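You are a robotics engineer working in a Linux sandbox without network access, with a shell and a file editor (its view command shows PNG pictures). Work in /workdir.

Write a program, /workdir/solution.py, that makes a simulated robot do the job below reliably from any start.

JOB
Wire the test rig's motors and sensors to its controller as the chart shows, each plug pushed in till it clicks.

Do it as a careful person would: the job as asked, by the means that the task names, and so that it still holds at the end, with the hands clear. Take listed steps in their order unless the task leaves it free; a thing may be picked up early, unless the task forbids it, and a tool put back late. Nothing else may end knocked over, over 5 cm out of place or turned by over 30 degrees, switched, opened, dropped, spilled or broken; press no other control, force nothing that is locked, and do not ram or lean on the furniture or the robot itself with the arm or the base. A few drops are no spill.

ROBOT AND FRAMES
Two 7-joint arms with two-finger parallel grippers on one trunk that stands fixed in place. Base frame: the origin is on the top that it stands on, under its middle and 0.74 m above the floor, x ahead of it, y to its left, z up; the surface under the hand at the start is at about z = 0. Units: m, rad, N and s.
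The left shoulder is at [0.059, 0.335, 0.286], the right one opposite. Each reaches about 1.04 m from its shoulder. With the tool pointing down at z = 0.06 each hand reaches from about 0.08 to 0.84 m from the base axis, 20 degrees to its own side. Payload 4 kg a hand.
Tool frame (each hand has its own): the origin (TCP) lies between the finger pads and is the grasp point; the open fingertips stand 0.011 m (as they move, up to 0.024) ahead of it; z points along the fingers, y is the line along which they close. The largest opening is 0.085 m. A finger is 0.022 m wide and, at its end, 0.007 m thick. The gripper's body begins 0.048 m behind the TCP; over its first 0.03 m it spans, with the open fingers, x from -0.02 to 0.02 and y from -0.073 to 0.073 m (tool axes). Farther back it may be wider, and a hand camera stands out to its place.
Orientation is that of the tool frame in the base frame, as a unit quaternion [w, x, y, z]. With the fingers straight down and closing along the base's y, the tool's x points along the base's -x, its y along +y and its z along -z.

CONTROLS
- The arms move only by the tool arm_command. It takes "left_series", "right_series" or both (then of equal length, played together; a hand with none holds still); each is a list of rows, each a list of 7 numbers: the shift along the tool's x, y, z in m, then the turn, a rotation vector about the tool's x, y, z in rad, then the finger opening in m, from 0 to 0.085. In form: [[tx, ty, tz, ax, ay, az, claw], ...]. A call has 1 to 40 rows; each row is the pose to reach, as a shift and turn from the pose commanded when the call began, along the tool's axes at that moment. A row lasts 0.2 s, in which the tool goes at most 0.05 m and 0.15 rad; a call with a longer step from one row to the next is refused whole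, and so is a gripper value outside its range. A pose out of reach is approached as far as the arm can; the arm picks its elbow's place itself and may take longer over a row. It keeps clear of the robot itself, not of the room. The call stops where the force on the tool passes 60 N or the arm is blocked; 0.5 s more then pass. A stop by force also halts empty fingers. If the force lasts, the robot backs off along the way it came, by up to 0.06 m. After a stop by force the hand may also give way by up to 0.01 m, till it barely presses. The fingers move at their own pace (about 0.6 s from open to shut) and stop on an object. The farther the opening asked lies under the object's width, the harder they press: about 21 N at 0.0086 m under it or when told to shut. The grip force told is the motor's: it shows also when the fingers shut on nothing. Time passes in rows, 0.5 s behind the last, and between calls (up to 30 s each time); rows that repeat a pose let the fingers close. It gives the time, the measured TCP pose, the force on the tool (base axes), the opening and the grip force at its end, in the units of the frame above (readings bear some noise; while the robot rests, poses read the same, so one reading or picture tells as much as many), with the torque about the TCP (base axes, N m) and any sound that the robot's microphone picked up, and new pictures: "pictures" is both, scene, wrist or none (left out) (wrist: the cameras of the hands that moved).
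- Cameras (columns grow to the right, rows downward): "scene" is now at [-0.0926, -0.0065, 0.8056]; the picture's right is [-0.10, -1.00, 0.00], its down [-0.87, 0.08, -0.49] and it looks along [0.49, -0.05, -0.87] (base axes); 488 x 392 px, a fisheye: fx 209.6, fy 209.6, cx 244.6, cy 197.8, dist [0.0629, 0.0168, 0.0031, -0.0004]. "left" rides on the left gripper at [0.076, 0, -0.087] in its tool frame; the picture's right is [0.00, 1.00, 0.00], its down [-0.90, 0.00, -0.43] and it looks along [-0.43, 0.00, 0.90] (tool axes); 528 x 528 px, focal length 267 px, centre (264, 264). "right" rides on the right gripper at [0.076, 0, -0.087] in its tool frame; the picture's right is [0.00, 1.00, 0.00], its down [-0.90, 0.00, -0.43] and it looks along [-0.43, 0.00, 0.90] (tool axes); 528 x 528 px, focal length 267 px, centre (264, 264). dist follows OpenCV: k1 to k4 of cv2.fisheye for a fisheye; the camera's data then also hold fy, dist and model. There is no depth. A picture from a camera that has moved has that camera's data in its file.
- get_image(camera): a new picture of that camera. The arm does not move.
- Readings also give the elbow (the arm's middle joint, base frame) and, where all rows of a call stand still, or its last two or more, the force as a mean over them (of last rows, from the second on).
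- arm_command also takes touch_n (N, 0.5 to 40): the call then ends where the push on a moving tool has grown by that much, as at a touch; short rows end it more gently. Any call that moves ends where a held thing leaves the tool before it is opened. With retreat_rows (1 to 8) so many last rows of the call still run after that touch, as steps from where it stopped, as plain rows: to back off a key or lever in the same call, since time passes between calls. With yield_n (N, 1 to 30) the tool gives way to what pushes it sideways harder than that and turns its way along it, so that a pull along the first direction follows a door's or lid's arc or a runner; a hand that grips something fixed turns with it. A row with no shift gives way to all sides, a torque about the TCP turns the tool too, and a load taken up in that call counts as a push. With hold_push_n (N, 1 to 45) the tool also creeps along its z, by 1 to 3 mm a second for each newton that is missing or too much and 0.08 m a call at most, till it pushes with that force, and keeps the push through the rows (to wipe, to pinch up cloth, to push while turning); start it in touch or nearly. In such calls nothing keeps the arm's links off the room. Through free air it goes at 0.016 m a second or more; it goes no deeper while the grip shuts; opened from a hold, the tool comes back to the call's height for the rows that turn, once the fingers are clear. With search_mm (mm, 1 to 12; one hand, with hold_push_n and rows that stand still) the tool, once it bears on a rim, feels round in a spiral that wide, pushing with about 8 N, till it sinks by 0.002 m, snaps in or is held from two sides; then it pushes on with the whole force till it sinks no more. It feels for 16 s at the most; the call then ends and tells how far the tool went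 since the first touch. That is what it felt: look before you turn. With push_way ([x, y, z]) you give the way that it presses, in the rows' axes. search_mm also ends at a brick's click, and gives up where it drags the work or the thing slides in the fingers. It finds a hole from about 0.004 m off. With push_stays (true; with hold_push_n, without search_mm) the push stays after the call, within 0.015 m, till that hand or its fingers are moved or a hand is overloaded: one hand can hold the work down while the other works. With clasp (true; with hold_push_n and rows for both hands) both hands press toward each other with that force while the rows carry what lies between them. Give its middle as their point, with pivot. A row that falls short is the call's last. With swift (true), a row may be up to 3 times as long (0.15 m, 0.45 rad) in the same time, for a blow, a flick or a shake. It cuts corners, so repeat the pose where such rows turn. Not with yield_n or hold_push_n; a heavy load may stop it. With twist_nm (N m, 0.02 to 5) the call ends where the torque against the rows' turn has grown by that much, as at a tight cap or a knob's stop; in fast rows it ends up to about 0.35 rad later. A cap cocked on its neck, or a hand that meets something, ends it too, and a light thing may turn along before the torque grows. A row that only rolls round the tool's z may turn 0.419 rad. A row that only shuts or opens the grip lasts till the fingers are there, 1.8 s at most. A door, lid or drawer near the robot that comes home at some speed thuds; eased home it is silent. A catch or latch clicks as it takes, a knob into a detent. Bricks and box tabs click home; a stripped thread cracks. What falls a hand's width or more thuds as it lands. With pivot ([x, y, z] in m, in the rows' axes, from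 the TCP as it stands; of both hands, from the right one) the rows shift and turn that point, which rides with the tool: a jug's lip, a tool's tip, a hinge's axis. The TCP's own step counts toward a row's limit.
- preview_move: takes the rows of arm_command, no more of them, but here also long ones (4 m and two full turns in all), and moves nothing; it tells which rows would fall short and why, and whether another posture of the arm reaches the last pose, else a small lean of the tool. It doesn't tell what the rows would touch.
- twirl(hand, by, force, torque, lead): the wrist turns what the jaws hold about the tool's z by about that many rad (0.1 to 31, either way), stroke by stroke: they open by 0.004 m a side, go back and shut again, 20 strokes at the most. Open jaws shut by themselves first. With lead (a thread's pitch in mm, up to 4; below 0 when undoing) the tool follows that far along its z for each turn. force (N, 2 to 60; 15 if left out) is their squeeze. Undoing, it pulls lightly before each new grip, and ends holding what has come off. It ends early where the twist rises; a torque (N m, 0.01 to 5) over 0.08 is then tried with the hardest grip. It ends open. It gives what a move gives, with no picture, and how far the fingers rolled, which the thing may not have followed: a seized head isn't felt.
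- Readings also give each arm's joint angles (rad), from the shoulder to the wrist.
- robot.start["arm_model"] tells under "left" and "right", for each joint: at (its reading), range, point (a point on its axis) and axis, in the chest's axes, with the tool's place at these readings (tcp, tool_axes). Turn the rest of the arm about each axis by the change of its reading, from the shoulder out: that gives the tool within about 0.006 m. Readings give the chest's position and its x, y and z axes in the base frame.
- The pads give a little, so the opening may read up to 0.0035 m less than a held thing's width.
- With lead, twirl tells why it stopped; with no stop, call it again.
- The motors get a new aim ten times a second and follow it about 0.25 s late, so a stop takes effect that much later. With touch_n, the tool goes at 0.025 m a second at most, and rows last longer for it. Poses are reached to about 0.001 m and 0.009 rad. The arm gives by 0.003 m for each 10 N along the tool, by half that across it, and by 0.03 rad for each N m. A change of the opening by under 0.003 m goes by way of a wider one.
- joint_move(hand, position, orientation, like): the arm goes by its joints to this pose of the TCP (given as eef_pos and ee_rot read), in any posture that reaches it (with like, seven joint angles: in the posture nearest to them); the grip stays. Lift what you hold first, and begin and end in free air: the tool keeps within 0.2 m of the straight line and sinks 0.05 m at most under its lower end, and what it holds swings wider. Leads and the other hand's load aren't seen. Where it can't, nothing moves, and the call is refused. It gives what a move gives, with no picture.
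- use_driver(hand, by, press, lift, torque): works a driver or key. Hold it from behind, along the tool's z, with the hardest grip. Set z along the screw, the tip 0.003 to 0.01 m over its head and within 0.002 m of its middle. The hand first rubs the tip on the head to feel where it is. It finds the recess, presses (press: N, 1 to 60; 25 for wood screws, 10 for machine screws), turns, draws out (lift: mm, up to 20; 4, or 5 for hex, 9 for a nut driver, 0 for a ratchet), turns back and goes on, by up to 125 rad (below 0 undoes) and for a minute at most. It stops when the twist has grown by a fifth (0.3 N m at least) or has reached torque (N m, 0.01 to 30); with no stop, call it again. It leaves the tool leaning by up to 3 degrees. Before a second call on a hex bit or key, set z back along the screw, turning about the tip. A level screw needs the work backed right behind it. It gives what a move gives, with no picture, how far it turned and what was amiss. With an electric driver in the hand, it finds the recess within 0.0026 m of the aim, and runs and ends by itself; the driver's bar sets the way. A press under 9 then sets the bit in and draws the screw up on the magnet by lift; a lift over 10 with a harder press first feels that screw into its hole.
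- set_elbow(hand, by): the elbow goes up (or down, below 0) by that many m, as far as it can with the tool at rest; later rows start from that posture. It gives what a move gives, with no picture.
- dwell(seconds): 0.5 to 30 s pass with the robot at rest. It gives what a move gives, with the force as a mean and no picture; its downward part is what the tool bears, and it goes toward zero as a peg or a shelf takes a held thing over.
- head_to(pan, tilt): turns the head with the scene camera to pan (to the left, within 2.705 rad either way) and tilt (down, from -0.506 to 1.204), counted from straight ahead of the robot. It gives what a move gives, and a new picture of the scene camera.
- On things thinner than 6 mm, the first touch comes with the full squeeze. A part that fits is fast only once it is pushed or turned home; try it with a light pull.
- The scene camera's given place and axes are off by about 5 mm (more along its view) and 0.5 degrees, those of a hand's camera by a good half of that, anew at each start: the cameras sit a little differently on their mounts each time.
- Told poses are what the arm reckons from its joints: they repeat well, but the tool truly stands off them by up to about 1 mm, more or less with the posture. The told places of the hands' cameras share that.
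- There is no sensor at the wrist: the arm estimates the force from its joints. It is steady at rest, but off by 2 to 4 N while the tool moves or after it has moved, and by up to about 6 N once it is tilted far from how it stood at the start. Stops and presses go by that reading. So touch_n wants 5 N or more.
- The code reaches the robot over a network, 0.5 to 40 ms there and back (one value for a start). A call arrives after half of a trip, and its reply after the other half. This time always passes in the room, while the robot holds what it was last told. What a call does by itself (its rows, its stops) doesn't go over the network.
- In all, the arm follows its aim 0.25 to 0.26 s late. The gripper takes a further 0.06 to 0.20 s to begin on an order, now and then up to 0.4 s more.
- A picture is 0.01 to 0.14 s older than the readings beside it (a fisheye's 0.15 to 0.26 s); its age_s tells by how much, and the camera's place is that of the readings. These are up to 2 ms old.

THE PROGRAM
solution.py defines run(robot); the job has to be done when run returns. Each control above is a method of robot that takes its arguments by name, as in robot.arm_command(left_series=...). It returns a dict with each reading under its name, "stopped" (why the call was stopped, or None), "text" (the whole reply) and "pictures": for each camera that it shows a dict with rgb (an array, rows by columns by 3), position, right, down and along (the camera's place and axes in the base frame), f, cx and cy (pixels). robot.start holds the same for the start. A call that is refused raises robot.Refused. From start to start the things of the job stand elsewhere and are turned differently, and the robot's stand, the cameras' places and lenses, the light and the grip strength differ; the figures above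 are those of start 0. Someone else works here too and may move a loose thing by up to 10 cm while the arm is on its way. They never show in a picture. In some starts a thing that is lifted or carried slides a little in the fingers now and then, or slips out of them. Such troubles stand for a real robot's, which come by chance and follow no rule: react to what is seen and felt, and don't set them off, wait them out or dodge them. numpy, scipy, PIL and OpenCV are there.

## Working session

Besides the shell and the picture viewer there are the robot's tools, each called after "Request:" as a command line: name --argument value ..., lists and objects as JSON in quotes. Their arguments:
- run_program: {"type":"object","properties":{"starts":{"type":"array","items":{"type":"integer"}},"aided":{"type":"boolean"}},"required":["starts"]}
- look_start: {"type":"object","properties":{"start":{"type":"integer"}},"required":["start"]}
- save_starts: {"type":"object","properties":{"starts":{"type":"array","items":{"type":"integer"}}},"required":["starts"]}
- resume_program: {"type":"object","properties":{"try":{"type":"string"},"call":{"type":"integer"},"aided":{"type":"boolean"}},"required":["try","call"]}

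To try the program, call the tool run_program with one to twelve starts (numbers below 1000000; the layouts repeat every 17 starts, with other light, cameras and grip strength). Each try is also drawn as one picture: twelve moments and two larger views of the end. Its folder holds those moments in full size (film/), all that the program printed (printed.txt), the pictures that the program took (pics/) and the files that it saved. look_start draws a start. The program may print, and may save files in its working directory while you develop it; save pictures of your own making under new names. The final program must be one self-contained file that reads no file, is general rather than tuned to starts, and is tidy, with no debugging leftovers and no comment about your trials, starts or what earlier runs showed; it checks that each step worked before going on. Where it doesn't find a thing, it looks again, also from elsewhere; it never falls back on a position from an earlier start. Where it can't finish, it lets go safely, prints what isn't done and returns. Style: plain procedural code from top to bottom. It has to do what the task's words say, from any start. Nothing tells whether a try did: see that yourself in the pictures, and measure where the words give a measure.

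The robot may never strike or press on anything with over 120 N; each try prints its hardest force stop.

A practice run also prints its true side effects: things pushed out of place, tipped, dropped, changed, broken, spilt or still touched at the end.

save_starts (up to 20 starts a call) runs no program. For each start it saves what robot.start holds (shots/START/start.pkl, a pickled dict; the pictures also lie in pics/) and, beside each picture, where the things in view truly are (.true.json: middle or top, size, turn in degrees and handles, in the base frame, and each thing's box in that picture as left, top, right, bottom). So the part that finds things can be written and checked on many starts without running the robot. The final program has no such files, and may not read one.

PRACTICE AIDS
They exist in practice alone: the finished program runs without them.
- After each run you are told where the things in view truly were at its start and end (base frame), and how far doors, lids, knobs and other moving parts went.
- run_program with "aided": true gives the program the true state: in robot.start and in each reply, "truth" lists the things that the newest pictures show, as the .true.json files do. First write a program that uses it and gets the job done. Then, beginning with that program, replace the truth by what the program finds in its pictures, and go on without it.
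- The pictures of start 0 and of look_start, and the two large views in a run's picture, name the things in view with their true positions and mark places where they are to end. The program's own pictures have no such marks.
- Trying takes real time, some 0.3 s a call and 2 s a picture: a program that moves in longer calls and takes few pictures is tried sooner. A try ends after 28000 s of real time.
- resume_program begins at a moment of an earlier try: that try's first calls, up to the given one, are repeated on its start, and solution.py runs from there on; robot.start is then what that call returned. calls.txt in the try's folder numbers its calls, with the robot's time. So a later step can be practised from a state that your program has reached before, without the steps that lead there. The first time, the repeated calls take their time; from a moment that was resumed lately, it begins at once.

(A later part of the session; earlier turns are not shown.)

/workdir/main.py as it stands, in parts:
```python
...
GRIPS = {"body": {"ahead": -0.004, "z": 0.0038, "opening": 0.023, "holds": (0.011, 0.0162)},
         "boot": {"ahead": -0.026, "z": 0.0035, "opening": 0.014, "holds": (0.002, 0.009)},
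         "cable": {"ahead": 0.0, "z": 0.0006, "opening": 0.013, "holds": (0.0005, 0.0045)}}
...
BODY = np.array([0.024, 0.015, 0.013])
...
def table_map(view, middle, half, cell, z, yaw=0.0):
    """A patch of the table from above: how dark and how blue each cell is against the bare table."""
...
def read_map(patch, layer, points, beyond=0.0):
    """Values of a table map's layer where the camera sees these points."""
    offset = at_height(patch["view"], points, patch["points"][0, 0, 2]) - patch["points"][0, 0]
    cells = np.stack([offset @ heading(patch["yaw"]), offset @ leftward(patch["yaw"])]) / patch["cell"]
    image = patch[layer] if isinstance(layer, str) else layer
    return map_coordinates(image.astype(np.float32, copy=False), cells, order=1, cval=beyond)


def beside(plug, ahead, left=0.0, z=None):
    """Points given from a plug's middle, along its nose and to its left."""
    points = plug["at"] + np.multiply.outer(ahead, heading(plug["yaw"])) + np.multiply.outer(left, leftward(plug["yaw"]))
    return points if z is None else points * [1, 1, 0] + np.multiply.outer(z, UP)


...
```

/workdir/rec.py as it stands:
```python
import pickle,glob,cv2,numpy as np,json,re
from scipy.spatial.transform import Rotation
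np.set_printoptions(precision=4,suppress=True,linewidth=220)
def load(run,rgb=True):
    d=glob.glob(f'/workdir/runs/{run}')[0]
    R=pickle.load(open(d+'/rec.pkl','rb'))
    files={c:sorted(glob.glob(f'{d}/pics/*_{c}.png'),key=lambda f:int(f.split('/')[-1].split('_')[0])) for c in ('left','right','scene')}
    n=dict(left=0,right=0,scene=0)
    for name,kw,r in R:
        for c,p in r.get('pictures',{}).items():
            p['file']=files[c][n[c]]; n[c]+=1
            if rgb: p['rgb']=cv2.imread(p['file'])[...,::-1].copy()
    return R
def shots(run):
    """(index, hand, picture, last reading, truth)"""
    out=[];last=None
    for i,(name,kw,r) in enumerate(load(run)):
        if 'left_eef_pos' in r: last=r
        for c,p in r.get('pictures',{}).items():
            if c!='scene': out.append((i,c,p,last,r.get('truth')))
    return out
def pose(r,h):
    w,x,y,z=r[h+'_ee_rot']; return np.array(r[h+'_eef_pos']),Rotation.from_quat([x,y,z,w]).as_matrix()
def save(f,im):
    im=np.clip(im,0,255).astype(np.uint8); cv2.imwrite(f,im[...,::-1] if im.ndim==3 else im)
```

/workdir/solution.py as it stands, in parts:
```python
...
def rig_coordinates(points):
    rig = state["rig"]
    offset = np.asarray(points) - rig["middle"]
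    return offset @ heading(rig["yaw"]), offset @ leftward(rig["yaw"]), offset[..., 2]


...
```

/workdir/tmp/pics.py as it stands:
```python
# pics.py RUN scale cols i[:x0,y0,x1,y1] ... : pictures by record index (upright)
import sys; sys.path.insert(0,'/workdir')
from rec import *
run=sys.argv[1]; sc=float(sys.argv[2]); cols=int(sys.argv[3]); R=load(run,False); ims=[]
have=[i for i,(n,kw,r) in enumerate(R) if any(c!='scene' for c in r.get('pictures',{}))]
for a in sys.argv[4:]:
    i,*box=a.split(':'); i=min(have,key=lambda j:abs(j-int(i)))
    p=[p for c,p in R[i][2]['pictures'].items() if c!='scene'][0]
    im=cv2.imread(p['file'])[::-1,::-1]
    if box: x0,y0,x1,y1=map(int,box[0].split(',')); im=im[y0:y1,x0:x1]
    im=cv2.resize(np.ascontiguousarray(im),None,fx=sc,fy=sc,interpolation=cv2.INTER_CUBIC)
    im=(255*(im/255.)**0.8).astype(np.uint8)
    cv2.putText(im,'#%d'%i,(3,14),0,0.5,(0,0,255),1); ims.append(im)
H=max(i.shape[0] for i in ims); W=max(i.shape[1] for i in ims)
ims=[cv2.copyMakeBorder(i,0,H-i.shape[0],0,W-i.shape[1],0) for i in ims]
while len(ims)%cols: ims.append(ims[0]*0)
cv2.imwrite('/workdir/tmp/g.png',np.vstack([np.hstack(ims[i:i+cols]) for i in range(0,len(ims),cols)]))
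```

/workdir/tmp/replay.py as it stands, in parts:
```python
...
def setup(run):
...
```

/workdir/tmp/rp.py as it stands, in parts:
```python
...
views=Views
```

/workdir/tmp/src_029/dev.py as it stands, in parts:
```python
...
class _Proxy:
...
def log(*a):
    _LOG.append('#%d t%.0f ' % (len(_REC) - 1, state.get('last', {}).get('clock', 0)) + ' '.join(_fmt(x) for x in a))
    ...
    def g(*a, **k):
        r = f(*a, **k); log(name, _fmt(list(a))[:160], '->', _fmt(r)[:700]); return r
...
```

```bash
cd /workdir && diff tmp/src_029/e_plan.py src/e_plan.py; cat tmp/replay.py; cat tmp/st.py; cat src/dev.py | head -90
```

```text
234,235c234,235
<     for first, second in state["leads"]:
<         costs = costs - 2 * np.maximum(6 - np.add.outer(move_odds(first, plugs), move_odds(second, plugs)), 0)
---
>     for first, second, sure in state["leads"]:
>         costs = costs - 2 * sure * np.maximum(6 - np.add.outer(move_odds(first, plugs), move_odds(second, plugs)), 0)
260c260,261
<     if odds[-1] > 4:
---
>     wrong = odds[-1] > 4 + plan["margin"]
>     if wrong:
262c263,282
<     return odds[-1] > 4
---
>     return wrong
> 
> 
> def note_leads(scene):
>     """Remember the loose leads, and the plugs that were dragged along with the lead just wired."""
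>     plugs, before = scene["plugs"], [plug for lead in state["leads"] for plug in lead[:2]]
>     if len(plugs) < len(before):
>         state["dragged"] += [plug for plug in plugs if move_odds(plug, before).min() > 4.6]
>     state["leads"] = [(plugs[j], plugs[k], np.sum(partner_odds(scene, j) < 3) == 1) for j, k in best_matching(scene["costs"])[1]]
> 
> 
> def note_fallen(socket):
>     """A plug that has come out of a socket is the one that wasn't on the table before, and is no other lead's."""
>     fallen = seat(socket, 0.05)
>     for each, other in state["pairs"] + [pair[::-1] for pair in state["pairs"]]:
>         if other is socket:
>             each["known"] = [(plug, POOR_WAY) for plug in state["loose"]] + [(fallen, 0.0)]
>         elif each["known"]:
>             each["known"] = each["known"] + [(fallen, POOR_WAY)]
>     state["loose"].append(fallen)
302c322,323
<     return dict(task, plug=plugs[k], way=scene["likeliest"][k] if way is None else way[::-1], certain=certain or likely)
---
>     return dict(task, plug=plugs[k], way=scene["likeliest"][k] if way is None else way[::-1], certain=certain or likely,
>                 margin=np.delete(odds, k).min(initial=np.inf))
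324,326c345,359
<             + 2.0 * (socket is pair[1]) + 3.0 * (loops_over(way, side) > 1))
<     known = [(plugs[j], min(odds[j], 8.0)) for j in range(len(plugs)) if j != k]
<     return {"plug": plugs[k], "way": way, "socket": socket, "anchor": None, "known": known, "certain": True, "cost": cost}
---
>             + 2.0 * (socket is pair[1]))
>     dragged = all(move_odds(plugs[j], state["dragged"]).min(initial=np.inf) < 3 for j in (k, odds.argmin()))
>     known = [(plugs[j], min(odds[j], POOR_WAY)) for j in range(len(plugs)) if j != k]
>     return {"plug": plugs[k], "way": way, "socket": socket, "anchor": None, "known": known, "certain": True, "cost": cost,
>             "caught": int(loops_over(way, side) + dragged > 1)}
> 
> 
> def starting_tasks(scene, side):
>     """Ways to begin the next lead on one side, the sides in turn. A lead that is caught on the other side is left for it."""
>     pairs = [(device, port) for device, port in state["pairs"] if side * (device["left"] - port["left"]) > 0]
>     waiting = sorted((pair for pair in pairs if not pair[0]["filled"]), key=lambda pair: -side * pair[1]["left"])
>     tasks = [starting_task(scene, k, pair, side) for pair in waiting[:1] for k in range(len(scene["plugs"]))]
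>     for task in tasks:
>         task["cost"] += 1.2 * len(pairs) - 1.8 * len(waiting) + 3.0 * (task["caught"] > min(each["caught"] for each in tasks))
>     return tasks
330c363
<     """What could be done next: the free end of a half-wired lead, else the first end of a loose one, side by side in turn."""
---
>     """What could be done next: the free end of a half-wired lead, else the first end of a loose one."""
333,344c366,372
<     if not begun and not scene["missing"]:
<         state["leads"] = [(scene["plugs"][j], scene["plugs"][k]) for j, k in best_matching(scene["costs"])[1]
<                           if np.sum(partner_odds(scene, j) < 3) == 1]
<     tasks = [finishing_task(scene, *pair) for pair in begun]
<     tasks += [each for task in tasks for each in clearing_tasks(scene, task)]
<     for side in () if begun else (1, -1):
<         pairs = [(device, port) for device, port in state["pairs"] if side * (device["left"] - port["left"]) > 0]
<         waiting = [pair for pair in pairs if not pair[0]["filled"]]
<         for k in range(len(scene["plugs"]) if waiting else 0):
<             task = starting_task(scene, k, max(waiting, key=lambda pair: side * pair[1]["left"]), side)
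<             tasks.append(dict(task, cost=task["cost"] + 1.2 * len(pairs) - 1.8 * len(waiting)))
<     return tasks
---
>     if begun:
>         tasks = [finishing_task(scene, *pair) for pair in begun]
>         return tasks + [each for task in tasks for each in clearing_tasks(scene, task)]
>     if not scene["missing"]:
>         note_leads(scene)
>     log("dragged", len(state["dragged"]))
>     return starting_tasks(scene, 1) + starting_tasks(scene, -1)
# replay.py RUN [from to]: run the planner on a run's overviews (no preview)
from rp import *
import time
def setup(run):
    V=views(run); keys=sorted(V); log=open(f'/workdir/runs/{run}/log.txt').read()
    first=int(re.search(r'#(\d+) t\d+ PLAN',log).group(1))
    ov=V.overviews()
    S.state['rig']=S.find_board(V[[i for i in ov if i<first][-1]])
    cl=[i for i in keys if i<first and abs(V.pose(i)[0][2]-0.13)<0.01][-3:]
    ch=[i for i in keys if i<cl[0]][-1]
    S.state['sockets']=[dict(s,filled=False,known=[]) for s in S.read_sockets([V[i] for i in cl])]
    S.state['pairs']=S.pair_up(S.state['sockets'],S.read_chart(V[ch]))
    ev=[]
    for l in log.split('\n'):
        m=re.match(r'#(\d+) t\d+ PLAN.* socket (\S+)',l)
        if m: cur=float(m.group(2))
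        m=re.match(r'#(\d+) t\d+ END True',l)
        if m: ev.append((int(m.group(1)),cur))
    return V,[i for i in ov if i>cl[-1]],ev
def scene_at(V,i,ev):
    for s in S.state['sockets']: s['filled']=any(j<i and abs(l-s['left'])<0.012 for j,l in ev)
    view=V[i]; b=S.find_board(view)
    patch=S.table_map(view,S.rig_point(-0.14,0,0),(0.23,0.52),0.0015,S.BODY[2]/2)
    seated=[S.seat(s)['at'] for s in S.state['sockets'] if s['filled']]
    plugs=[p for p in S.find_plugs(patch) if all(np.linalg.norm(S.at_height(view,p['at'],S.SOCKET_Z)-at)>0.014 for at in seated)]
    loose=10-len(seated)
    return dict(patch=patch,plugs=plugs[:loose],missing=len(plugs)<loose)
if __name__=='__main__':
    run=sys.argv[1]; a=int(sys.argv[2]) if len(sys.argv)>2 else 0; b=int(sys.argv[3]) if len(sys.argv)>3 else 9999
    V,ov,ev=setup(run); S.would_reach=lambda *a:True; S.park=lambda h:None; S.log=lambda *a:print('   ',' '.join(S._fmt(x) for x in a))
    for i in ov:
        if not a<=i<=b: continue
        t=time.time(); sc=scene_at(V,i,ev); ts=S.list_tasks(sc); t1=time.time(); p=S.choose_plan(sc,ts)
        if p is None: print(i,'NO PLAN'); continue
        (p['anchor'] or p['socket'])['known']=p['known']
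        print(i,p['action'],p['hand'],S._fmt(p['held']),p['pitch'],p['roll'],'s %.3f c %.2f'%(p['socket']['left'],p['cost']),p['certain'],S._fmt(p.get('spot')),'t %.1f %.1f'%(t1-t,time.time()-t1))
# st.py RUN... : costs of the starting tasks at each start of a lead
from replay import *
ims=[]
for run in sys.argv[1:]:
    run,*which=run.split(':'); which=[int(w) for w in which]
    V,ov,ev=setup(run); S.would_reach=lambda *a:True; S.park=lambda h:None; S.log=lambda *a:None
    firsts=[[i for i in ov if i<ev[0][0]][-1]]+[[i for i in ov if i>ev[n][0]][0] for n in (1,3,5,7)]
    for n,i in enumerate(firsts[:max(which)+1]):
        if n<min(which)-1: continue
        sc=scene_at(V,i,ev); ts=S.list_tasks(sc)
        if n not in which: continue
        p=S.choose_plan(sc,ts); print(run,i,'->',p['action'],'s %.3f'%p['socket']['left'],p['plug']['at'][:2].round(3),'%.1f'%p['cost'])
        print('    ',' | '.join('%.2f (%.2f %.2f) %.1f'%(t['socket']['left'],*t['plug']['at'][:2],t['cost']) for t in sorted(ts,key=lambda t:t['cost'])[:5]))
        ims.append(np.ascontiguousarray(V[i]['rgb'][::-1,::-1,::-1][130:440,10:520]).astype(np.uint8))



# ======================= development harness (not part of the final program)
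import pickle as _pk, time as _tm, traceback as _tb, sys as _sys
_REC = []
_LOG = []
def _strip(r):
    o = {k: v for k, v in r.items() if k != 'pictures'}
    o['pictures'] = {c: {k: v for k, v in p.items() if k != 'rgb'} for c, p in (r.get('pictures') or {}).items()}
    return o
class _Proxy:
    def __init__(s, robot):
        s._r = robot; s.start = robot.start; s.Refused = robot.Refused
        _REC.append(('start', {}, _strip(robot.start)))
    def __getattr__(s, name):
        f = getattr(s._r, name)
        def call(**kw):
            try: r = f(**kw)
            except s._r.Refused as e:
                _REC.append((name, kw, {'refused': str(e)})); _LOG.append('#%d REFUSED %s %s' % (len(_REC) - 1, name, e)); raise
            _REC.append((name, kw, _strip(r))); s.last_text = r['text'][-250:].replace('\n', ' ')
            std = ('stops so far', 'clock', 'left_', 'right_', 'chest', 'head pan', 'left joints allow', 'right joints allow', 'picture', 'truth')
            ex = [l for l in r['text'].split('\n') if l and not l.startswith(std)]
            if name not in ('get_image', 'preview_move') and (ex or r.get('stopped')): _LOG.append('#%d %s stopped=%s | %s' % (len(_REC) - 1, name, r.get('stopped'), ' | '.join(ex)[:300]))
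            return r
        return call
def _fmt(v):
    if isinstance(v, np.ndarray): return np.array2string(v, precision=4, suppress_small=True, max_line_width=400).replace('\n', '') if v.size < 10 else 'arr%s' % (v.shape,)
    if isinstance(v, (float, np.floating)): return '%.4f' % v
    if isinstance(v, dict): return 'pic' if 'rgb' in v else '{' + ' '.join('%s:%s' % (k, _fmt(x)) for k, x in v.items()) + '}'
    if isinstance(v, (list, tuple)): return '[' + ', '.join(_fmt(x) for x in v[:12]) + ']'
    return str(v)
def log(*a):
    _LOG.append('#%d t%.0f ' % (len(_REC) - 1, state.get('last', {}).get('clock', 0)) + ' '.join(_fmt(x) for x in a))
def _watch(name):
    f = globals()[name]
    def g(*a, **k):
        r = f(*a, **k); log(name, _fmt(list(a))[:160], '->', _fmt(r)[:700]); return r
    globals()[name] = g
for _n in globals().get('_WATCH', ()):
    if _n in globals(): _watch(_n)
_run = run
def run(robot):
    t0 = _tm.time()
    try:
        _p = _Proxy(robot); _run(_p)
        if state['pairs']: view_from(rig_point(-0.13, 0, 0.35), tool()); clear_hands()
    except Exception:
        _LOG.append(_tb.format_exc()); print(_tb.format_exc()[-600:])
    log('real time', _tm.time() - t0, 'cpu', _tm.process_time())
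    _pk.dump(_REC, open('rec.pkl', 'wb')); open('log.txt', 'w').write('\n'.join(_LOG) + '\n')
```

```bash
cd /workdir && python3 tmp/lg.py 030_start251 200 520 | cut -c1-330; python3 tmp/pics.py 030_start251 1 3 5:0,120,528,470 150:0,120,528,470 175:0,120,528,470 225:0,120,528,470 318:0,120,528,470 362:0,120,528,470
```

```text
#204 insert left [.194 -.076] -1.59 p .08 r . s .037 c . T | 2/3 | tot [13.6 20.8] .58 1.13 | p-.73T | ok | CHECK . | dragged 2
#229 insert left [.268 .036] -1.46 p .08 r . s -.262 c 5.8 T | 1/2 | cl .4 | gap 0.0132 tips 0.0056 | righting 1 T | cl .366 | gap 0.0000 tips 0.0057 | dragged 2
#255 insert left [.272 .033] -1.40 p .08 r . s -.262 c 5.7 T | 1/2 | cl .67 | gap 0.0132 tips 0.0057 | righting -1 T | cl .277 | gap 0.0080 tips 0.0040 | dragged 2
#283 insert left [.185 .044] -2.39 p .08 r . s -.262 c 5.4 T | 1/2 | cl .241 | gap 0.0156 tips 0.0049 | gap 0.0156 | roll . | p2.55F | s-4.2 | ok
#309 insert right [.312 .156] 1.06 p .08 r . s .003 c .062 T | tot [] 1.58 . | cl 1.20
#315 insert right [.315 .153] 1.07 p .08 r . s .003 c .93 T | tot [] 1.99 . | cl 1.25
#321 shift right [.316 .153] 1.03 by:boot p .08 r . s .003 c 1.26 T [.3 .078] 1.56 | tot [] 2.08 . | cl .214 | gap 0.0027 tips 0.0069 | carry stopped [.292 .118 .035] .003 [2.60 4.8 .7]
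#336 insert right [.289 .156] 1.54 p .08 r . s .003 c .241 T | tot [] 1.33 . | cl 1.00
#342 shift right [.295 .153] 1.30 by:boot p .08 r . s .003 c 1.43 T [.295 .079] 1.54 | tot [] 1.71 . | cl .384 | gap 0.0084 tips 0.0046
#366 insert right [.271 .095] 1.48 p .08 r . s .003 c .214 T | tot [] 1.62 . | cl 1.19 | fit -.8 .14 3.7 | *pop* | touch T [.2 0. -.2] | fit -2.20 -.08 2.35 | felt 1.96 | p.57T | ok | empty .269 T -.002 -. | CHECK .
#399 shift right [.358 .249] 1.45 p .08 r -.33 s .269 c .8 T [.298 .279] 2.26 | tot [] 7.0 .
#413 shift right [.309 .272] 1.69 by:boot p .08 r . s .269 c .8 T [.309 .317] 1.98 | tot [] 9.5 . | cl .232 | gap 0.0040 tips 0.0126 | carry stopped [.304 .241 .036] . [1.50 -1.50 -.5]
#428 insert right [.306 .272] 1.16 p .08 r . s .269 c . T | tot [] 12.0 . | fit .4 .28 3.7 | unfit hold .274
#443 insert right [.307 .289] 1.30 p .08 r . s .269 c . T | tot [] 12.0 . | fit .6 .28 3.9 | unfit hold .282
#458 insert right [.294 .298] 1.36 p .08 r . s .269 c . T | tot [] 12.0 . | fit -.4 .24 4.1 | unfit hold .247
#482 insert right [.272 .293] 1.40 p .08 r . s .269 c . T | tot [] 12.0 . | fit . .14 4.2 | p.85T | ok
```

View /workdir/tmp/g.png

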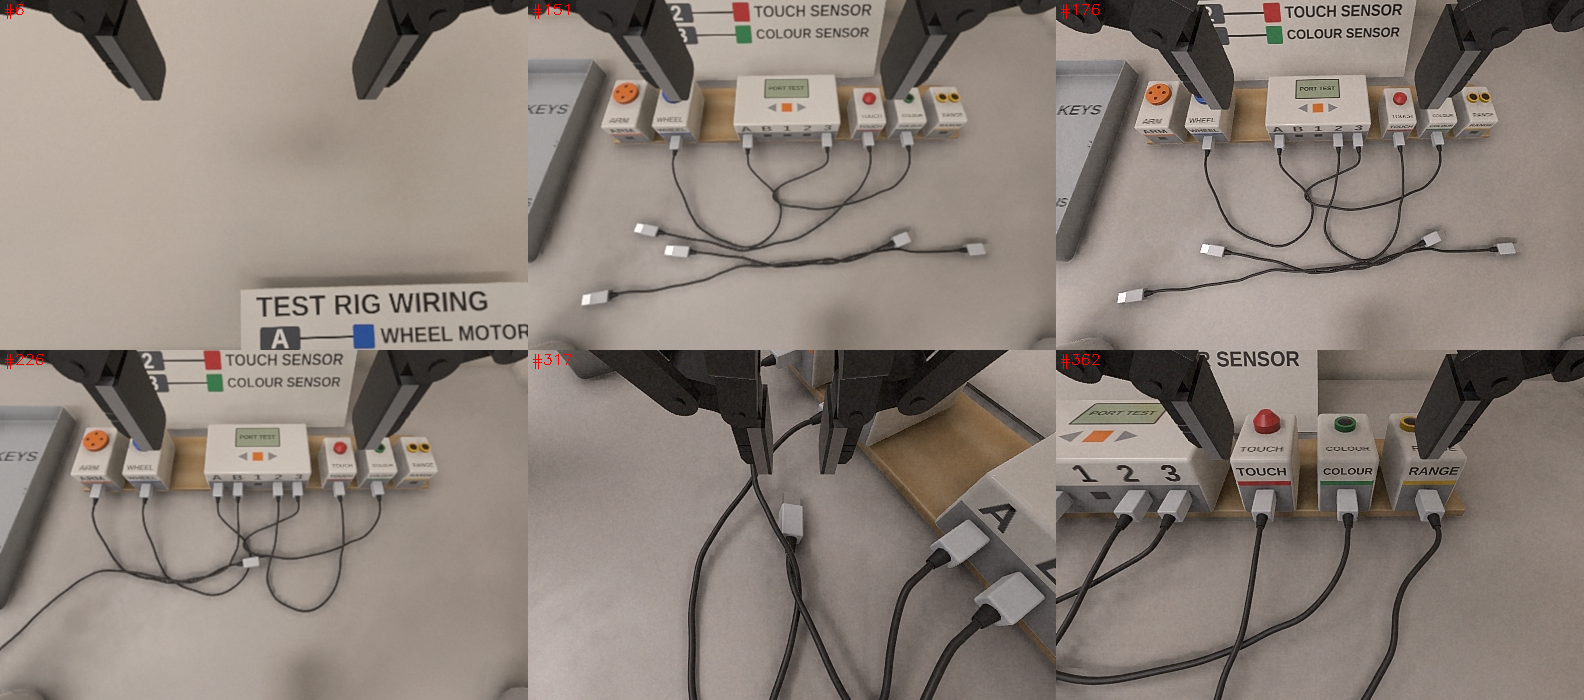

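```bash
cd /workdir/tmp && cat rp.py | head -60; grep -n "close look" ../runs/030_start251/log.txt | head -3; sed -n '/^#366/,/^#399/p' ../runs/030_start251/log.txt | cut -c1-200 | head -30; nproc
```

```text
# helpers: rebuild views of a run (lazily)
import sys; sys.path.insert(0,'/workdir')
from rec import *
import rec
import solution as S
class Views:
    def __init__(s,run):
        s.R=load(run,False); log=open(f'/workdir/runs/{run}/log.txt').read()
        m=re.findall(r'find_mount .*-> \[(.*)\]',log)
        mounts=dict(zip(S.HANDS,[np.array(x.split(),float) for x in m]))
        chest=np.array(s.R[0][2]['chest position'],float); s.at={}; last=None
        S.state.clear(); S.state.update(robot=s,mount=mounts,grip={h:S.OPEN for h in S.HANDS},shoulder={h:chest+[0.06,0.333*S.SIDE[h],0] for h in S.HANDS},sockets=[],pairs=[],leads=[],loose=[],dragged=[],failures=[],doubts=0,stuck=0,popped=False,hands=list(S.HANDS),rolled_way=1)
        for i,(n,kw,r) in enumerate(s.R):
            if 'left_eef_pos' in r: last=r
            if n=='get_image' and kw['camera']!='scene': s.at[i]=(kw['camera'],last)
    def __iter__(s): return iter(sorted(s.at))
    def pose(s,i): return pose(s.at[i][1],s.at[i][0])
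    def overviews(s): return [i for i in s if s.pose(i)[0][2]>0.3 and s.pose(i)[0][0]<0.33 and abs(s.pose(i)[1][2,2])>0.98]
    def get_image(s,camera): return s.r
    def __getitem__(s,i):
        h,last=s.at[i]; r=s.R[i][2]; p=dict(r['pictures'][h]); p['rgb']=cv2.imread(p['file'])[...,::-1].copy()
        s.r={'pictures':{h:p}}; S.state['last']=last; v=S.look(h); v.update(hand=h,truth=r.get('truth'),last=last); return v
views=Views
10:#32 t72 close look {at:[ 0.3496 -0.2265  0.0065] yaw:-1.5108 sure:1.0000} 0.0000
25:#55 t114 close look {at:[0.3207 0.1861 0.0065] yaw:1.3294 sure:0.9582} 0.0000
40:#79 t160 close look {at:[0.2714 0.3102 0.0065] yaw:1.7358 sure:0.9490} 0.0000
#366 t681 PLAN insert right {at:[0.2706 0.0945 0.0065] yaw:1.4808 sure:0.8731} p 0.0800 r 0.0000 socket 0.0033 cost 0.2143 True None
#368 t687 close look {at:[0.2695 0.0986 0.0065] yaw:1.4508 sure:0.7006} 1.1875
#371 t691 gap 0.0152 tips 0.0050
#372 t691 hold fit -0.8000 0.1400 3.7394
#375 arm_command stopped=None | heard: pop
#375 t701 gap 0.0152
#377 arm_command stopped=stopped in row 20 (right hand): the force on the tool changed by as much as was asked; the commanded pose now lies on the row's line, as far along as the tool got | stopped in
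#377 t707 touch True [ 0.2  0.  -0.2]
#380 t709 mouth [ 0.7971 -0.5138]
#380 t709 hold fit -2.2000 -0.0800 2.3463
#380 t709 felt 1.9581
#382 t712 entry True 8.7711 [-4.5 -0.9  1.5]
#383 arm_command stopped=None | heard: snap
#383 t714 press 0.0060 8.7711 0.5717 True
#383 t714 END True
#395 t729 empty 0.2690 True -0.0019 -0.0002
#398 t733 board [0.8809 0.4762] 1.3321
#398 t733 survey 1 of 1
#398 t733 CHECK 0.0000
#398 t733 totals [] 7.0247 0.0000
#399 t733 PLAN shift right {at:[0.3579 0.249  0.0065] yaw:1.4494 sure:0.4752} p 0.0800 r -0.3300 socket 0.2690 cost 0.8028 True {at:[0.2979 0.279  0.0065] yaw:2.2611}
2
```

```bash
cd /workdir/tmp && cat > pinch.py <<'E'
from rp import *
import glob,pickle,os
out=[]
for d in sorted(glob.glob('/workdir/runs/0[23]*_start*')):
    run=os.path.basename(d)
    if run<'023' or not os.path.exists(d+'/rec.pkl'): continue
    L=open(d+'/log.txt').read().split('\n'); V=None
    for n,l in enumerate(L):
        m=re.match(r'#(\d+) t\d+ close look \{at:\[(.*?)\] yaw:(\S+?)[ }](.*?)(\S+)$',l)
        if not m: continue
        by=re.search(r'by:(\w+)',l); by=by.group(1) if by else 'body'
        crowd=float(m.group(5))
        if crowd==0 and by=='body': out.append((run,int(m.group(1)),by,0,np.zeros(6),'clean',None)); continue
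        i=int(m.group(1)); plug=dict(at=np.array(m.group(2).split(),float),yaw=float(m.group(3)))
        after=[]
        for x in L[n+1:]:
            if 'PLAN' in x or 'close look' in x or 'survey' in x: break
            after.append(x)
        a='\n'.join(after); g=re.search(r'gap (\S+) tips (\S+)',a)
        if not g: continue
        if V is None: V=views(run)
        v=V[i]; patch=S.table_map(v,S.beside(plug,-0.03),(0.09,0.09),0.0008,S.BODY[2]/2,plug['yaw'])
        G=S.GRIPS[by]; own={'body':0.0085,'boot':0.0045,'cable':0.0035}[by]; inner=G['opening']/2
        def share(lo,hi,side):
            A,B=np.meshgrid(G['ahead']+np.linspace(-0.011,0.011,23),side*np.linspace(lo,hi,7))
            p=S.beside(plug,A,B,0.005); return (S.read_map(patch,'dark',p)*S.read_map(patch,'open',p)>0.5).mean()
        f=np.array([share(lo,hi,s) for lo,hi in ((own,inner+0.001),(inner+0.001,inner+0.005),(inner+0.005,inner+0.01)) for s in (1,-1)])
        ev=' '.join(k for k in ('pop','carry stopped','HOOKED','END True','END False','righting','unfit') if k in a)
        out.append((run,i,by,crowd,f,ev,(float(g.group(1)),float(g.group(2)))))
pickle.dump(out,open('pinch.pkl','wb'))
E
time python3 pinch.py; python3 - <<'E'
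import pickle,numpy as np
o=pickle.load(open('/workdir/tmp/pinch.pkl','rb'))
print(len(o),sum(x[5]=='clean' for x in o))
b=[x for x in o if x[2]=='body' and x[5]!='clean']
print(len(b))
for lo,hi in ((0,0.02),(0.02,0.1),(0.1,0.2),(0.2,0.35),(0.35,2)):
    s=[x for x in b if lo<=x[4][:2].max()<hi]
    print(lo,hi,len(s),'pop',sum('pop' in x[5] for x in s),'stop',sum('carry' in x[5] for x in s),'ok',sum('END True' in x[5] for x in s))
for x in sorted(b,key=lambda x:-x[4][:2].max())[:40]: print(x[0],x[1],'%.2f'%x[3],x[4].round(2),x[6],x[5])
E
```

```text
Traceback (most recent call last):
  File "/workdir/tmp/pinch.py", line 22, in <module>
    v=V[i]; patch=S.table_map(v,S.beside(plug,-0.03),(0.09,0.09),0.0008,S.BODY[2]/2,plug['yaw'])
                  ~~~~~~~~~~~^^^^^^^^^^^^^^^^^^^^^^^^^^^^^^^^^^^^^^^^^^^^^^^^^^^^^^^^^^^^^^^^^^^
  File "/workdir/solution.py", line 227, in table_map
    colours, seen, on_table = colours + 2.0, seen & ~hidden_by_posts(view, points), ~hidden_by_rig(view, points)
                                                                                     ~~~~~~~~~~~~~^^^^^^^^^^^^^^
  File "/workdir/solution.py", line 273, in hidden_by_rig
    ahead, left, _ = rig_coordinates(at_height(view, points, z))
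                     ~~~~~~~~~~~~~~~^^^^^^^^^^^^^^^^^^^^^^^^^^^^
  File "/workdir/solution.py", line 256, in rig_coordinates
    rig = state["rig"]
          ~~~~~^^^^^^^
KeyError: 'rig'

real	0m0.827s
user	0m0.899s
sys	0m0.069s
Traceback (most recent call last):
  File "<stdin>", line 2, in <module>
FileNotFoundError: [Errno 2] No such file or directory: '/workdir/tmp/pinch.pkl'
```

```bash
cd /workdir/tmp && sed -i 's/^from rp import \*/from replay import */; s/if V is None: V=views(run)/if V is None: V=setup(run)[0]/' pinch.py && time python3 pinch.py; python3 - <<'E'
import pickle,numpy as np
o=pickle.load(open('/workdir/tmp/pinch.pkl','rb'))
print(len(o),sum(x[5]=='clean' for x in o))
b=[x for x in o if x[2]=='body' and x[5]!='clean']
print(len(b))
for lo,hi in ((0,0.02),(0.02,0.1),(0.1,0.2),(0.2,0.35),(0.35,2)):
    s=[x for x in b if lo<=x[4][:2].max()<hi]
    print(lo,hi,len(s),'pop',sum('pop' in x[5] for x in s),'stop',sum('carry' in x[5] for x in s),'ok',sum('END True' in x[5] for x in s))
for x in sorted(b,key=lambda x:-x[4][:2].max())[:45]: print(x[0],x[1],'%.2f'%x[3],x[4].round(2),x[6],x[5])
E
```

```text
1195 418
575
0 0.02 47 pop 1 stop 0 ok 42
0.02 0.1 19 pop 1 stop 1 ok 16
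0.1 0.2 24 pop 0 stop 0 ok 21
0.2 0.35 81 pop 0 stop 1 ok 71
0.35 2 404 pop 2 stop 13 ok 327
023_start96 208 0.40 [1.   0.   0.76 0.   0.28 0.  ] (0.0152, 0.0048) END True
024_start103 219 0.40 [1.   0.   0.95 0.   0.72 0.  ] (0.0152, 0.0041) END True
028_start156 176 0.60 [0.2  1.   0.   0.88 0.   0.94] (0.0148, 0.0051) 
028_start156 204 0.87 [0.11 1.   0.   0.77 0.   0.85] (0.0148, 0.0053) 
028_start159 253 0.40 [0.56 1.   0.02 0.73 0.   0.  ] (0.0149, 0.0057) END True
028_start163 242 0.40 [1.   0.   0.92 0.   0.6  0.  ] (0.0151, 0.0085) HOOKED END True
029_start174 352 0.67 [1.   0.   0.94 0.   0.74 0.  ] (0.0148, 0.0049) END True
029_start183 345 0.93 [0.06 1.   0.   0.84 0.   0.52] (0.0132, 0.0053) righting
029_start190 438 0.40 [1.   0.89 0.34 0.13 0.   0.  ] (0.0148, 0.0052) END True
028_start156 757 0.40 [0.99 0.   0.67 0.06 0.16 0.57] (0.0148, 0.0056) END True
029_start190 142 0.40 [0.27 0.99 0.   0.72 0.   0.75] (0.0151, 0.0045) carry stopped
030_start251 368 1.19 [0.   0.99 0.   0.28 0.   0.  ] (0.0152, 0.005) pop END True
024_start117 219 0.67 [0.99 0.74 0.69 0.65 0.33 0.09] (0.0149, 0.0045) unfit
029_start172 228 0.40 [0.99 0.   0.71 0.   0.52 0.  ] (0.0151, 0.0054) unfit
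029_start183 326 0.93 [0.1  0.99 0.   0.85 0.   0.49] (0.0128, 0.0054) righting
023_start91 266 0.40 [0.25 0.98 0.   0.78 0.   0.  ] (0.0148, 0.0059) END True
023_start94 246 0.40 [0.98 0.83 0.67 0.19 0.12 0.  ] (0.0152, 0.0047) END True
029_start224 274 0.40 [0.42 0.98 0.46 0.58 0.18 0.05] (0.0151, 0.0053) END True
024_start116 31 0.40 [0.97 0.   0.7  0.   0.42 0.27] (0.0151, 0.0044) END True
029_start173 135 0.93 [0.14 0.97 0.   0.48 0.   0.69] (0.0149, 0.0046) carry stopped
023_start101 241 0.38 [0.96 0.   0.61 0.   0.03 0.  ] (0.0149, 0.0048) END True
025_start120 263 0.40 [0.96 0.   0.65 0.   0.29 0.  ] (0.0151, 0.0042) END True
025_start112 274 0.40 [0.96 0.   0.65 0.   0.35 0.  ] (0.0151, 0.005) END True
024_start108 245 0.40 [0.43 0.95 0.   0.98 0.   0.24] (0.0148, 0.0057) END True
030_start227 205 0.40 [0.95 0.79 0.62 0.27 0.35 0.  ] (0.0148, 0.0053) END True
024_start105 198 0.40 [0.94 0.81 0.35 0.54 0.   0.  ] (0.0151, 0.0046) END True
029_start224 134 0.40 [0.05 0.94 0.   0.61 0.   0.71] (0.0151, 0.005) END True
030_start258 72 0.26 [0.94 0.03 0.17 0.   0.   0.  ] (0.0152, 0.0058) END True
023_start99 33 0.67 [0.94 0.   0.56 0.   0.4  0.32] (0.0148, 0.0045) END True
025_start118 31 0.30 [0.13 0.94 0.   0.3  0.   0.  ] (0.0151, 0.0045) END True
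026_start135 32 0.38 [0.58 0.94 0.07 0.18 0.   0.  ] (0.0148, 0.0051) END True
028_start151 249 0.40 [0.94 0.75 0.71 0.66 0.34 0.06] (0.0151, 0.0049) END True
028_start155 233 0.40 [0.94 0.   0.59 0.   0.4  0.  ] (0.0151, 0.0049) END True
028_start156 84 0.40 [0.94 0.   0.29 0.07 0.   0.57] (0.0151, 0.0054) END True
030_start251 231 0.40 [0.94 0.21 0.81 0.18 0.6  0.04] (0.0132, 0.0056) righting
023_start96 276 0.40 [0.93 0.66 0.29 0.25 0.   0.  ] (0.0152, 0.005) END True
026_start138 238 0.40 [0.93 0.   0.74 0.   0.63 0.  ] (0.0148, 0.0047) END True
029_start183 291 1.40 [0.22 0.93 0.   0.56 0.   0.01] (0.0137, 0.005) righting
023_start99 121 0.67 [0.29 0.93 0.3  0.2  0.37 0.  ] (0.0148, 0.0053) END True
029_start207 138 0.40 [0.   0.93 0.   0.54 0.   0.66] (0.0152, 0.0044) pop END True
023_start90 106 0.20 [0.   0.92 0.   0.18 0.   0.  ] (0.0149, 0.0047) END True
028_start150 33 0.40 [0.92 0.   0.84 0.   0.46 0.35] (0.0152, 0.005) END True
023_start90 299 0.67 [0.91 0.   0.88 0.   0.54 0.04] (0.0151, 0.005) END True
026_start139 288 0.55 [0.91 0.   0.31 0.   0.   0.  ] (0.0151, 0.0047) END True
029_start166 534 0.67 [0.91 0.72 0.4  0.06 0.   0.  ] (0.0149, 0.005) carry stopped
real	1m35.583s
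user	1m38.434s
sys	0m9.115s
```

```bash
cd /workdir/tmp && sed -n 205,240p ../solution.py; python3 - <<'E'
from replay import *
ims=[]
for run,i in (('023_start96',208),('028_start159',253),('029_start166',534),('029_start190',438),('030_start251',368),('029_start207',138),('030_start258',72),('023_start90',106)):
    V=views(run); v=V[i]; im=np.ascontiguousarray(v['rgb'][::-1,::-1,::-1][190:390,164:364]).astype(np.uint8); im=cv2.resize(im,None,fx=1.8,fy=1.8,interpolation=cv2.INTER_CUBIC); cv2.putText(im,'%s %d'%(run,i),(3,14),0,0.5,(0,0,255),1); ims.append(im)
cv2.imwrite('g.png',np.vstack([np.hstack(ims[:4]),np.hstack(ims[4:])]))
E
```

```text
        out, inside = (project(camera, edge + s * width * outward - trials[:, None]).T[::-1] for s in (1, -1))
        contrast = map_coordinates(light, out, order=1) - map_coordinates(light, inside, order=1)
        mount = trials[np.sqrt(np.clip(contrast, 0, None)).sum(0).argmax()]
    return mount - EDGE_BIAS


def hidden_by_posts(view, points):
    """Whether the posts that the arms stand on hide these points."""
    rays = (points - view["position"])[..., :2]
    hidden = np.zeros(points.shape[:-1], bool)
    for shoulder in state["shoulder"].values():
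        post = (shoulder - view["position"])[:2]
        nearest = np.clip(rays @ post / (np.sum(rays ** 2, -1) + 1e-9), 0, 1)[..., None] * rays
        hidden |= np.linalg.norm(nearest - post, axis=-1) < POST_RADIUS
    return hidden


def table_map(view, middle, half, cell, z, yaw=0.0):
    """A patch of the table from above: how dark and how blue each cell is against the bare table."""
    steps = [np.arange(-round(h / cell), round(h / cell) + 1) * cell for h in half]
    points = grid(np.array([middle[0], middle[1], z]), heading(yaw), steps[0], leftward(yaw), steps[1])
    colours, seen = sample(view, points)
    colours, seen, on_table = colours + 2.0, seen & ~hidden_by_posts(view, points), ~hidden_by_rig(view, points)
    open_table = seen & on_table
    ground = np.median(colours[open_table if open_table.any() else ~open_table], 0)
    small = (max(2, int(half[1] / 0.003)), max(2, int(half[0] / 0.003)))
    for spread, low, high in ((0.07, 0.6, 1.4), (0.045, 0.8, 1.2), (0.035, 0.88, 1.12)):
        ratio = colours / ground
        light = ratio.mean(2)
        bare = open_table & (light > low) & (light < high) & (np.ptp(ratio, axis=2) < spread * light + 0.02)
        weighted = np.dstack([colours, np.ones_like(light)]) * bare[..., None]
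        weighted = cv2.resize(weighted.astype(np.float32), small, interpolation=cv2.INTER_AREA)
        weighted = cv2.GaussianBlur(weighted, (0, 0), 2.0) + 0.01 * cv2.GaussianBlur(weighted, (0, 0), 10)
        weighted = cv2.resize(weighted, light.shape[::-1])
        ground = (weighted[..., :3] + 1e-6 * ground) / (weighted[..., 3:] + 1e-6)
    ratio = (colours / ground).astype(np.float32)
```

View /workdir/tmp/g.png

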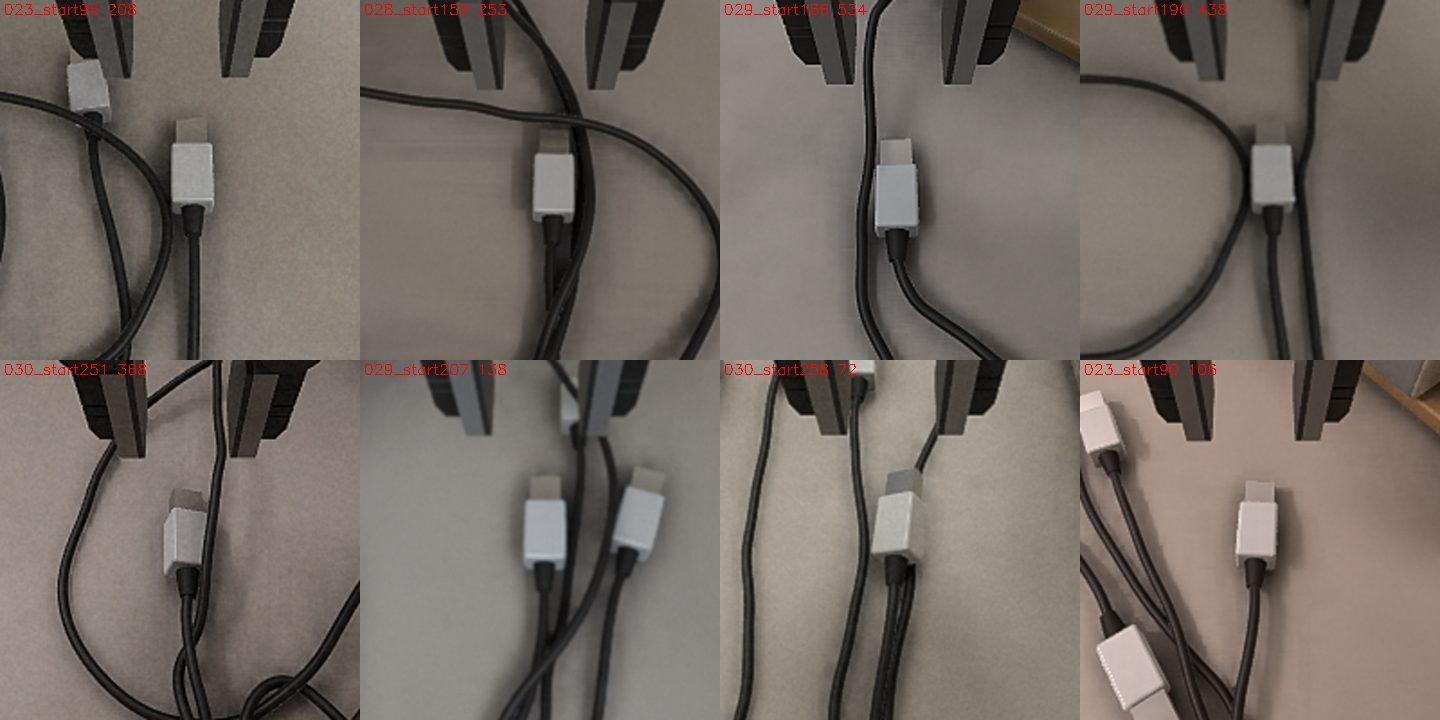

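```bash
cd /workdir/tmp && sed -n 240,253p ../solution.py; cat > pinch2.py <<'E'
from replay import *
import pickle
o=pickle.load(open('pinch.pkl','rb')); out=[]; cur=None
for run,i,by,crowd,f,ev,g in o:
    if ev=='clean' or f[:4].max()<0.15: continue
    if run!=cur: V,ov,evs=setup(run); cur=run; L=open(f'/workdir/runs/{run}/log.txt').read()
    m=re.search(r'#%d t\d+ close look \{at:\[(.*?)\] yaw:(\S+?)[ }]'%i,L); plug=dict(at=np.array(m.group(1).split(),float),yaw=float(m.group(2)))
    filled=[l for j,l in evs if j<i]
    patch=S.table_map(V[i],S.beside(plug,-0.03),(0.09,0.09),0.0008,S.BODY[2]/2,plug['yaw'])
    A,B=np.meshgrid(np.linspace(-0.04,0.03,71),np.linspace(-0.025,0.025,51))
    light=S.read_map(patch,'light',S.beside(plug,A,B,0.005))
    a,l,_=S.rig_coordinates(plug['at'])
    im=V[i]['rgb'][::-1,::-1,::-1][190:390,164:364].astype(np.uint8)
    out.append(dict(run=run,i=i,by=by,crowd=crowd,ev=ev,g=g,light=light,ahead=a,left=l,filled=filled,im=np.ascontiguousarray(im)))
pickle.dump(out,open('pinch2.pkl','wb'))
E
time python3 pinch2.py; python3 - <<'E'
import pickle,numpy as np
o=pickle.load(open('/workdir/tmp/pinch2.pkl','rb'))
for x in o:
    L=x['light'][:,25:48]  # ahead -0.015..0.007
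    x['f']=max((L[34:39].min(0)<0.45).mean(),(L[12:17].min(0)<0.45).mean())
    x['d']=min([np.hypot(x['ahead'],x['left']-l) for l in x['filled']],default=1)
b=[x for x in o if x['by']=='body' and x['f']>0.4]
print(len(b))
for lo,hi in ((0,0.08),(0.08,0.1),(0.1,0.115),(0.115,0.13),(0.13,0.15),(0.15,0.18),(0.18,2)):
    s=[x for x in b if lo<=x['d']<hi]
    print(lo,hi,len(s),'pop',sum('pop' in x['ev'] for x in s),'stop',sum('carry' in x['ev'] for x in s),'ok',sum('END True' in x['ev'] for x in s))
for x in sorted(b,key=lambda x:x['d'])[:40]: print(x['run'],x['i'],'cr %.2f f %.2f d %.3f a %.3f'%(x['crowd'],x['f'],x['d'],x['ahead']),x['g'],x['ev'])
E
```

```text
    ratio = (colours / ground).astype(np.float32)
    light = ratio.mean(2)
    return {"view": view, "points": points, "cell": cell, "yaw": yaw, "unseen": on_table & ~seen, "open": open_table,
            "light": np.where(seen, light, 1), "dark": np.clip((0.78 - light) / 0.38, 0, 1) * seen,
            "blue": np.clip(ratio[..., 2] - ratio[..., 0], -0.08, 0.25) * seen}


# ---------------------------------------------------------------- the rig and the chart

def rig_point(ahead, left, z):
    """A point given from the middle of the rig's front face."""
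    rig = state["rig"]
    return rig["middle"] + ahead * heading(rig["yaw"]) + left * leftward(rig["yaw"]) + z * UP

229
0 0.08 5 pop 0 stop 3 ok 2
0.08 0.1 14 pop 0 stop 0 ok 8
0.1 0.115 25 pop 0 stop 1 ok 16
0.115 0.13 26 pop 1 stop 3 ok 13
0.13 0.15 30 pop 1 stop 4 ok 18
0.15 0.18 29 pop 0 stop 1 ok 27
0.18 2 100 pop 0 stop 0 ok 76
029_start174 182 cr 0.62 f 0.52 d 0.046 a -0.032 (0.0163, 0.0087) carry stopped
026_start146 254 cr 0.31 f 0.43 d 0.073 a -0.069 (0.0149, 0.0059) carry stopped
026_start129 235 cr 1.35 f 0.78 d 0.074 a -0.073 (0.0152, 0.005) HOOKED END True
029_start166 478 cr 0.67 f 0.78 d 0.079 a -0.059 (0.0152, 0.0048) carry stopped
028_start148 260 cr 0.07 f 0.61 d 0.079 a -0.073 (0.0152, 0.0048) END True
028_start156 409 cr 0.25 f 0.87 d 0.081 a -0.081 (0.0137, 0.007) righting
023_start98 331 cr 0.25 f 0.43 d 0.082 a -0.081 (0.0133, 0.0053) righting
026_start144 207 cr 0.17 f 0.96 d 0.084 a -0.083 (0.0148, 0.005) END True
028_start156 348 cr 0.40 f 1.00 d 0.084 a -0.083 (0.0132, 0.0054) righting
029_start173 226 cr 0.13 f 0.61 d 0.085 a -0.054 (0.0152, 0.0052) END True
028_start156 373 cr 0.40 f 0.83 d 0.086 a -0.086 (0.0137, 0.0058) righting
025_start131 262 cr 0.09 f 0.43 d 0.086 a -0.079 (0.0152, 0.0038) END True
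029_start174 198 cr 0.41 f 0.61 d 0.092 a -0.090 (0.0152, 0.0054) END True
029_start207 200 cr 0.20 f 0.87 d 0.093 a -0.075 (0.0148, 0.0044) END True
027_start136 117 cr 0.06 f 0.48 d 0.095 a -0.095 (0.0148, 0.0046) END True
028_start156 537 cr 0.07 f 0.52 d 0.095 a -0.087 (0.0148, 0.0051) 
023_start101 102 cr 0.29 f 0.87 d 0.096 a -0.082 (0.0149, 0.0049) END True
025_start112 229 cr 0.09 f 0.78 d 0.097 a -0.085 (0.0151, 0.0047) END True
028_start156 284 cr 1.39 f 0.70 d 0.097 a -0.094 (0.0132, 0.0052) righting
029_start174 235 cr 0.06 f 0.48 d 0.100 a -0.083 (0.0152, 0.0045) END True
026_start144 190 cr 0.12 f 0.78 d 0.101 a -0.083 (0.0151, 0.0047) 
026_start130 221 cr 0.11 f 0.70 d 0.101 a -0.085 (0.0148, 0.0045) END True
029_start183 291 cr 1.40 f 1.00 d 0.102 a -0.099 (0.0137, 0.005) righting
023_start92 167 cr 0.09 f 0.48 d 0.103 a -0.094 (0.0151, 0.0038) END True
029_start166 534 cr 0.67 f 1.00 d 0.105 a -0.094 (0.0149, 0.005) carry stopped
028_start153 214 cr 0.17 f 0.61 d 0.106 a -0.095 (0.0151, 0.005) END True
027_start132 331 cr 0.40 f 0.43 d 0.106 a -0.101 (0.015, 0.0054) unfit
028_start161 180 cr 0.23 f 0.43 d 0.106 a -0.106 (0.0148, 0.0063) END True
027_start133 413 cr 0.32 f 0.43 d 0.106 a -0.105 (0.0149, 0.0052) END True
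023_start101 169 cr 0.12 f 0.52 d 0.107 a -0.097 (0.0149, 0.005) END True
028_start149 109 cr 0.12 f 0.61 d 0.107 a -0.105 (0.0153, 0.0054) END True
024_start116 122 cr 0.40 f 1.00 d 0.108 a -0.108 (0.0148, 0.0051) END True
028_start156 856 cr 0.37 f 0.52 d 0.108 a -0.103 (0.0151, 0.0052) END True
027_start130 336 cr 0.40 f 1.00 d 0.108 a -0.100 (0.0148, 0.0046) END True
029_start183 326 cr 0.93 f 1.00 d 0.108 a -0.104 (0.0128, 0.0054) righting
029_start183 345 cr 0.93 f 1.00 d 0.109 a -0.104 (0.0132, 0.0053) righting
028_start149 330 cr 0.40 f 1.00 d 0.109 a -0.106 (0.0167, 0.0084) END True
023_start94 199 cr 0.09 f 0.78 d 0.110 a -0.093 (0.0152, 0.0045) END True
023_start93 170 cr 0.67 f 0.61 d 0.111 a -0.110 (0.0153, 0.0054) END True
027_start129 414 cr 0.37 f 0.65 d 0.112 a -0.111 (0.0152, 0.0053) unfit
real	1m48.526s
user	1m49.457s
sys	0m8.785s
```

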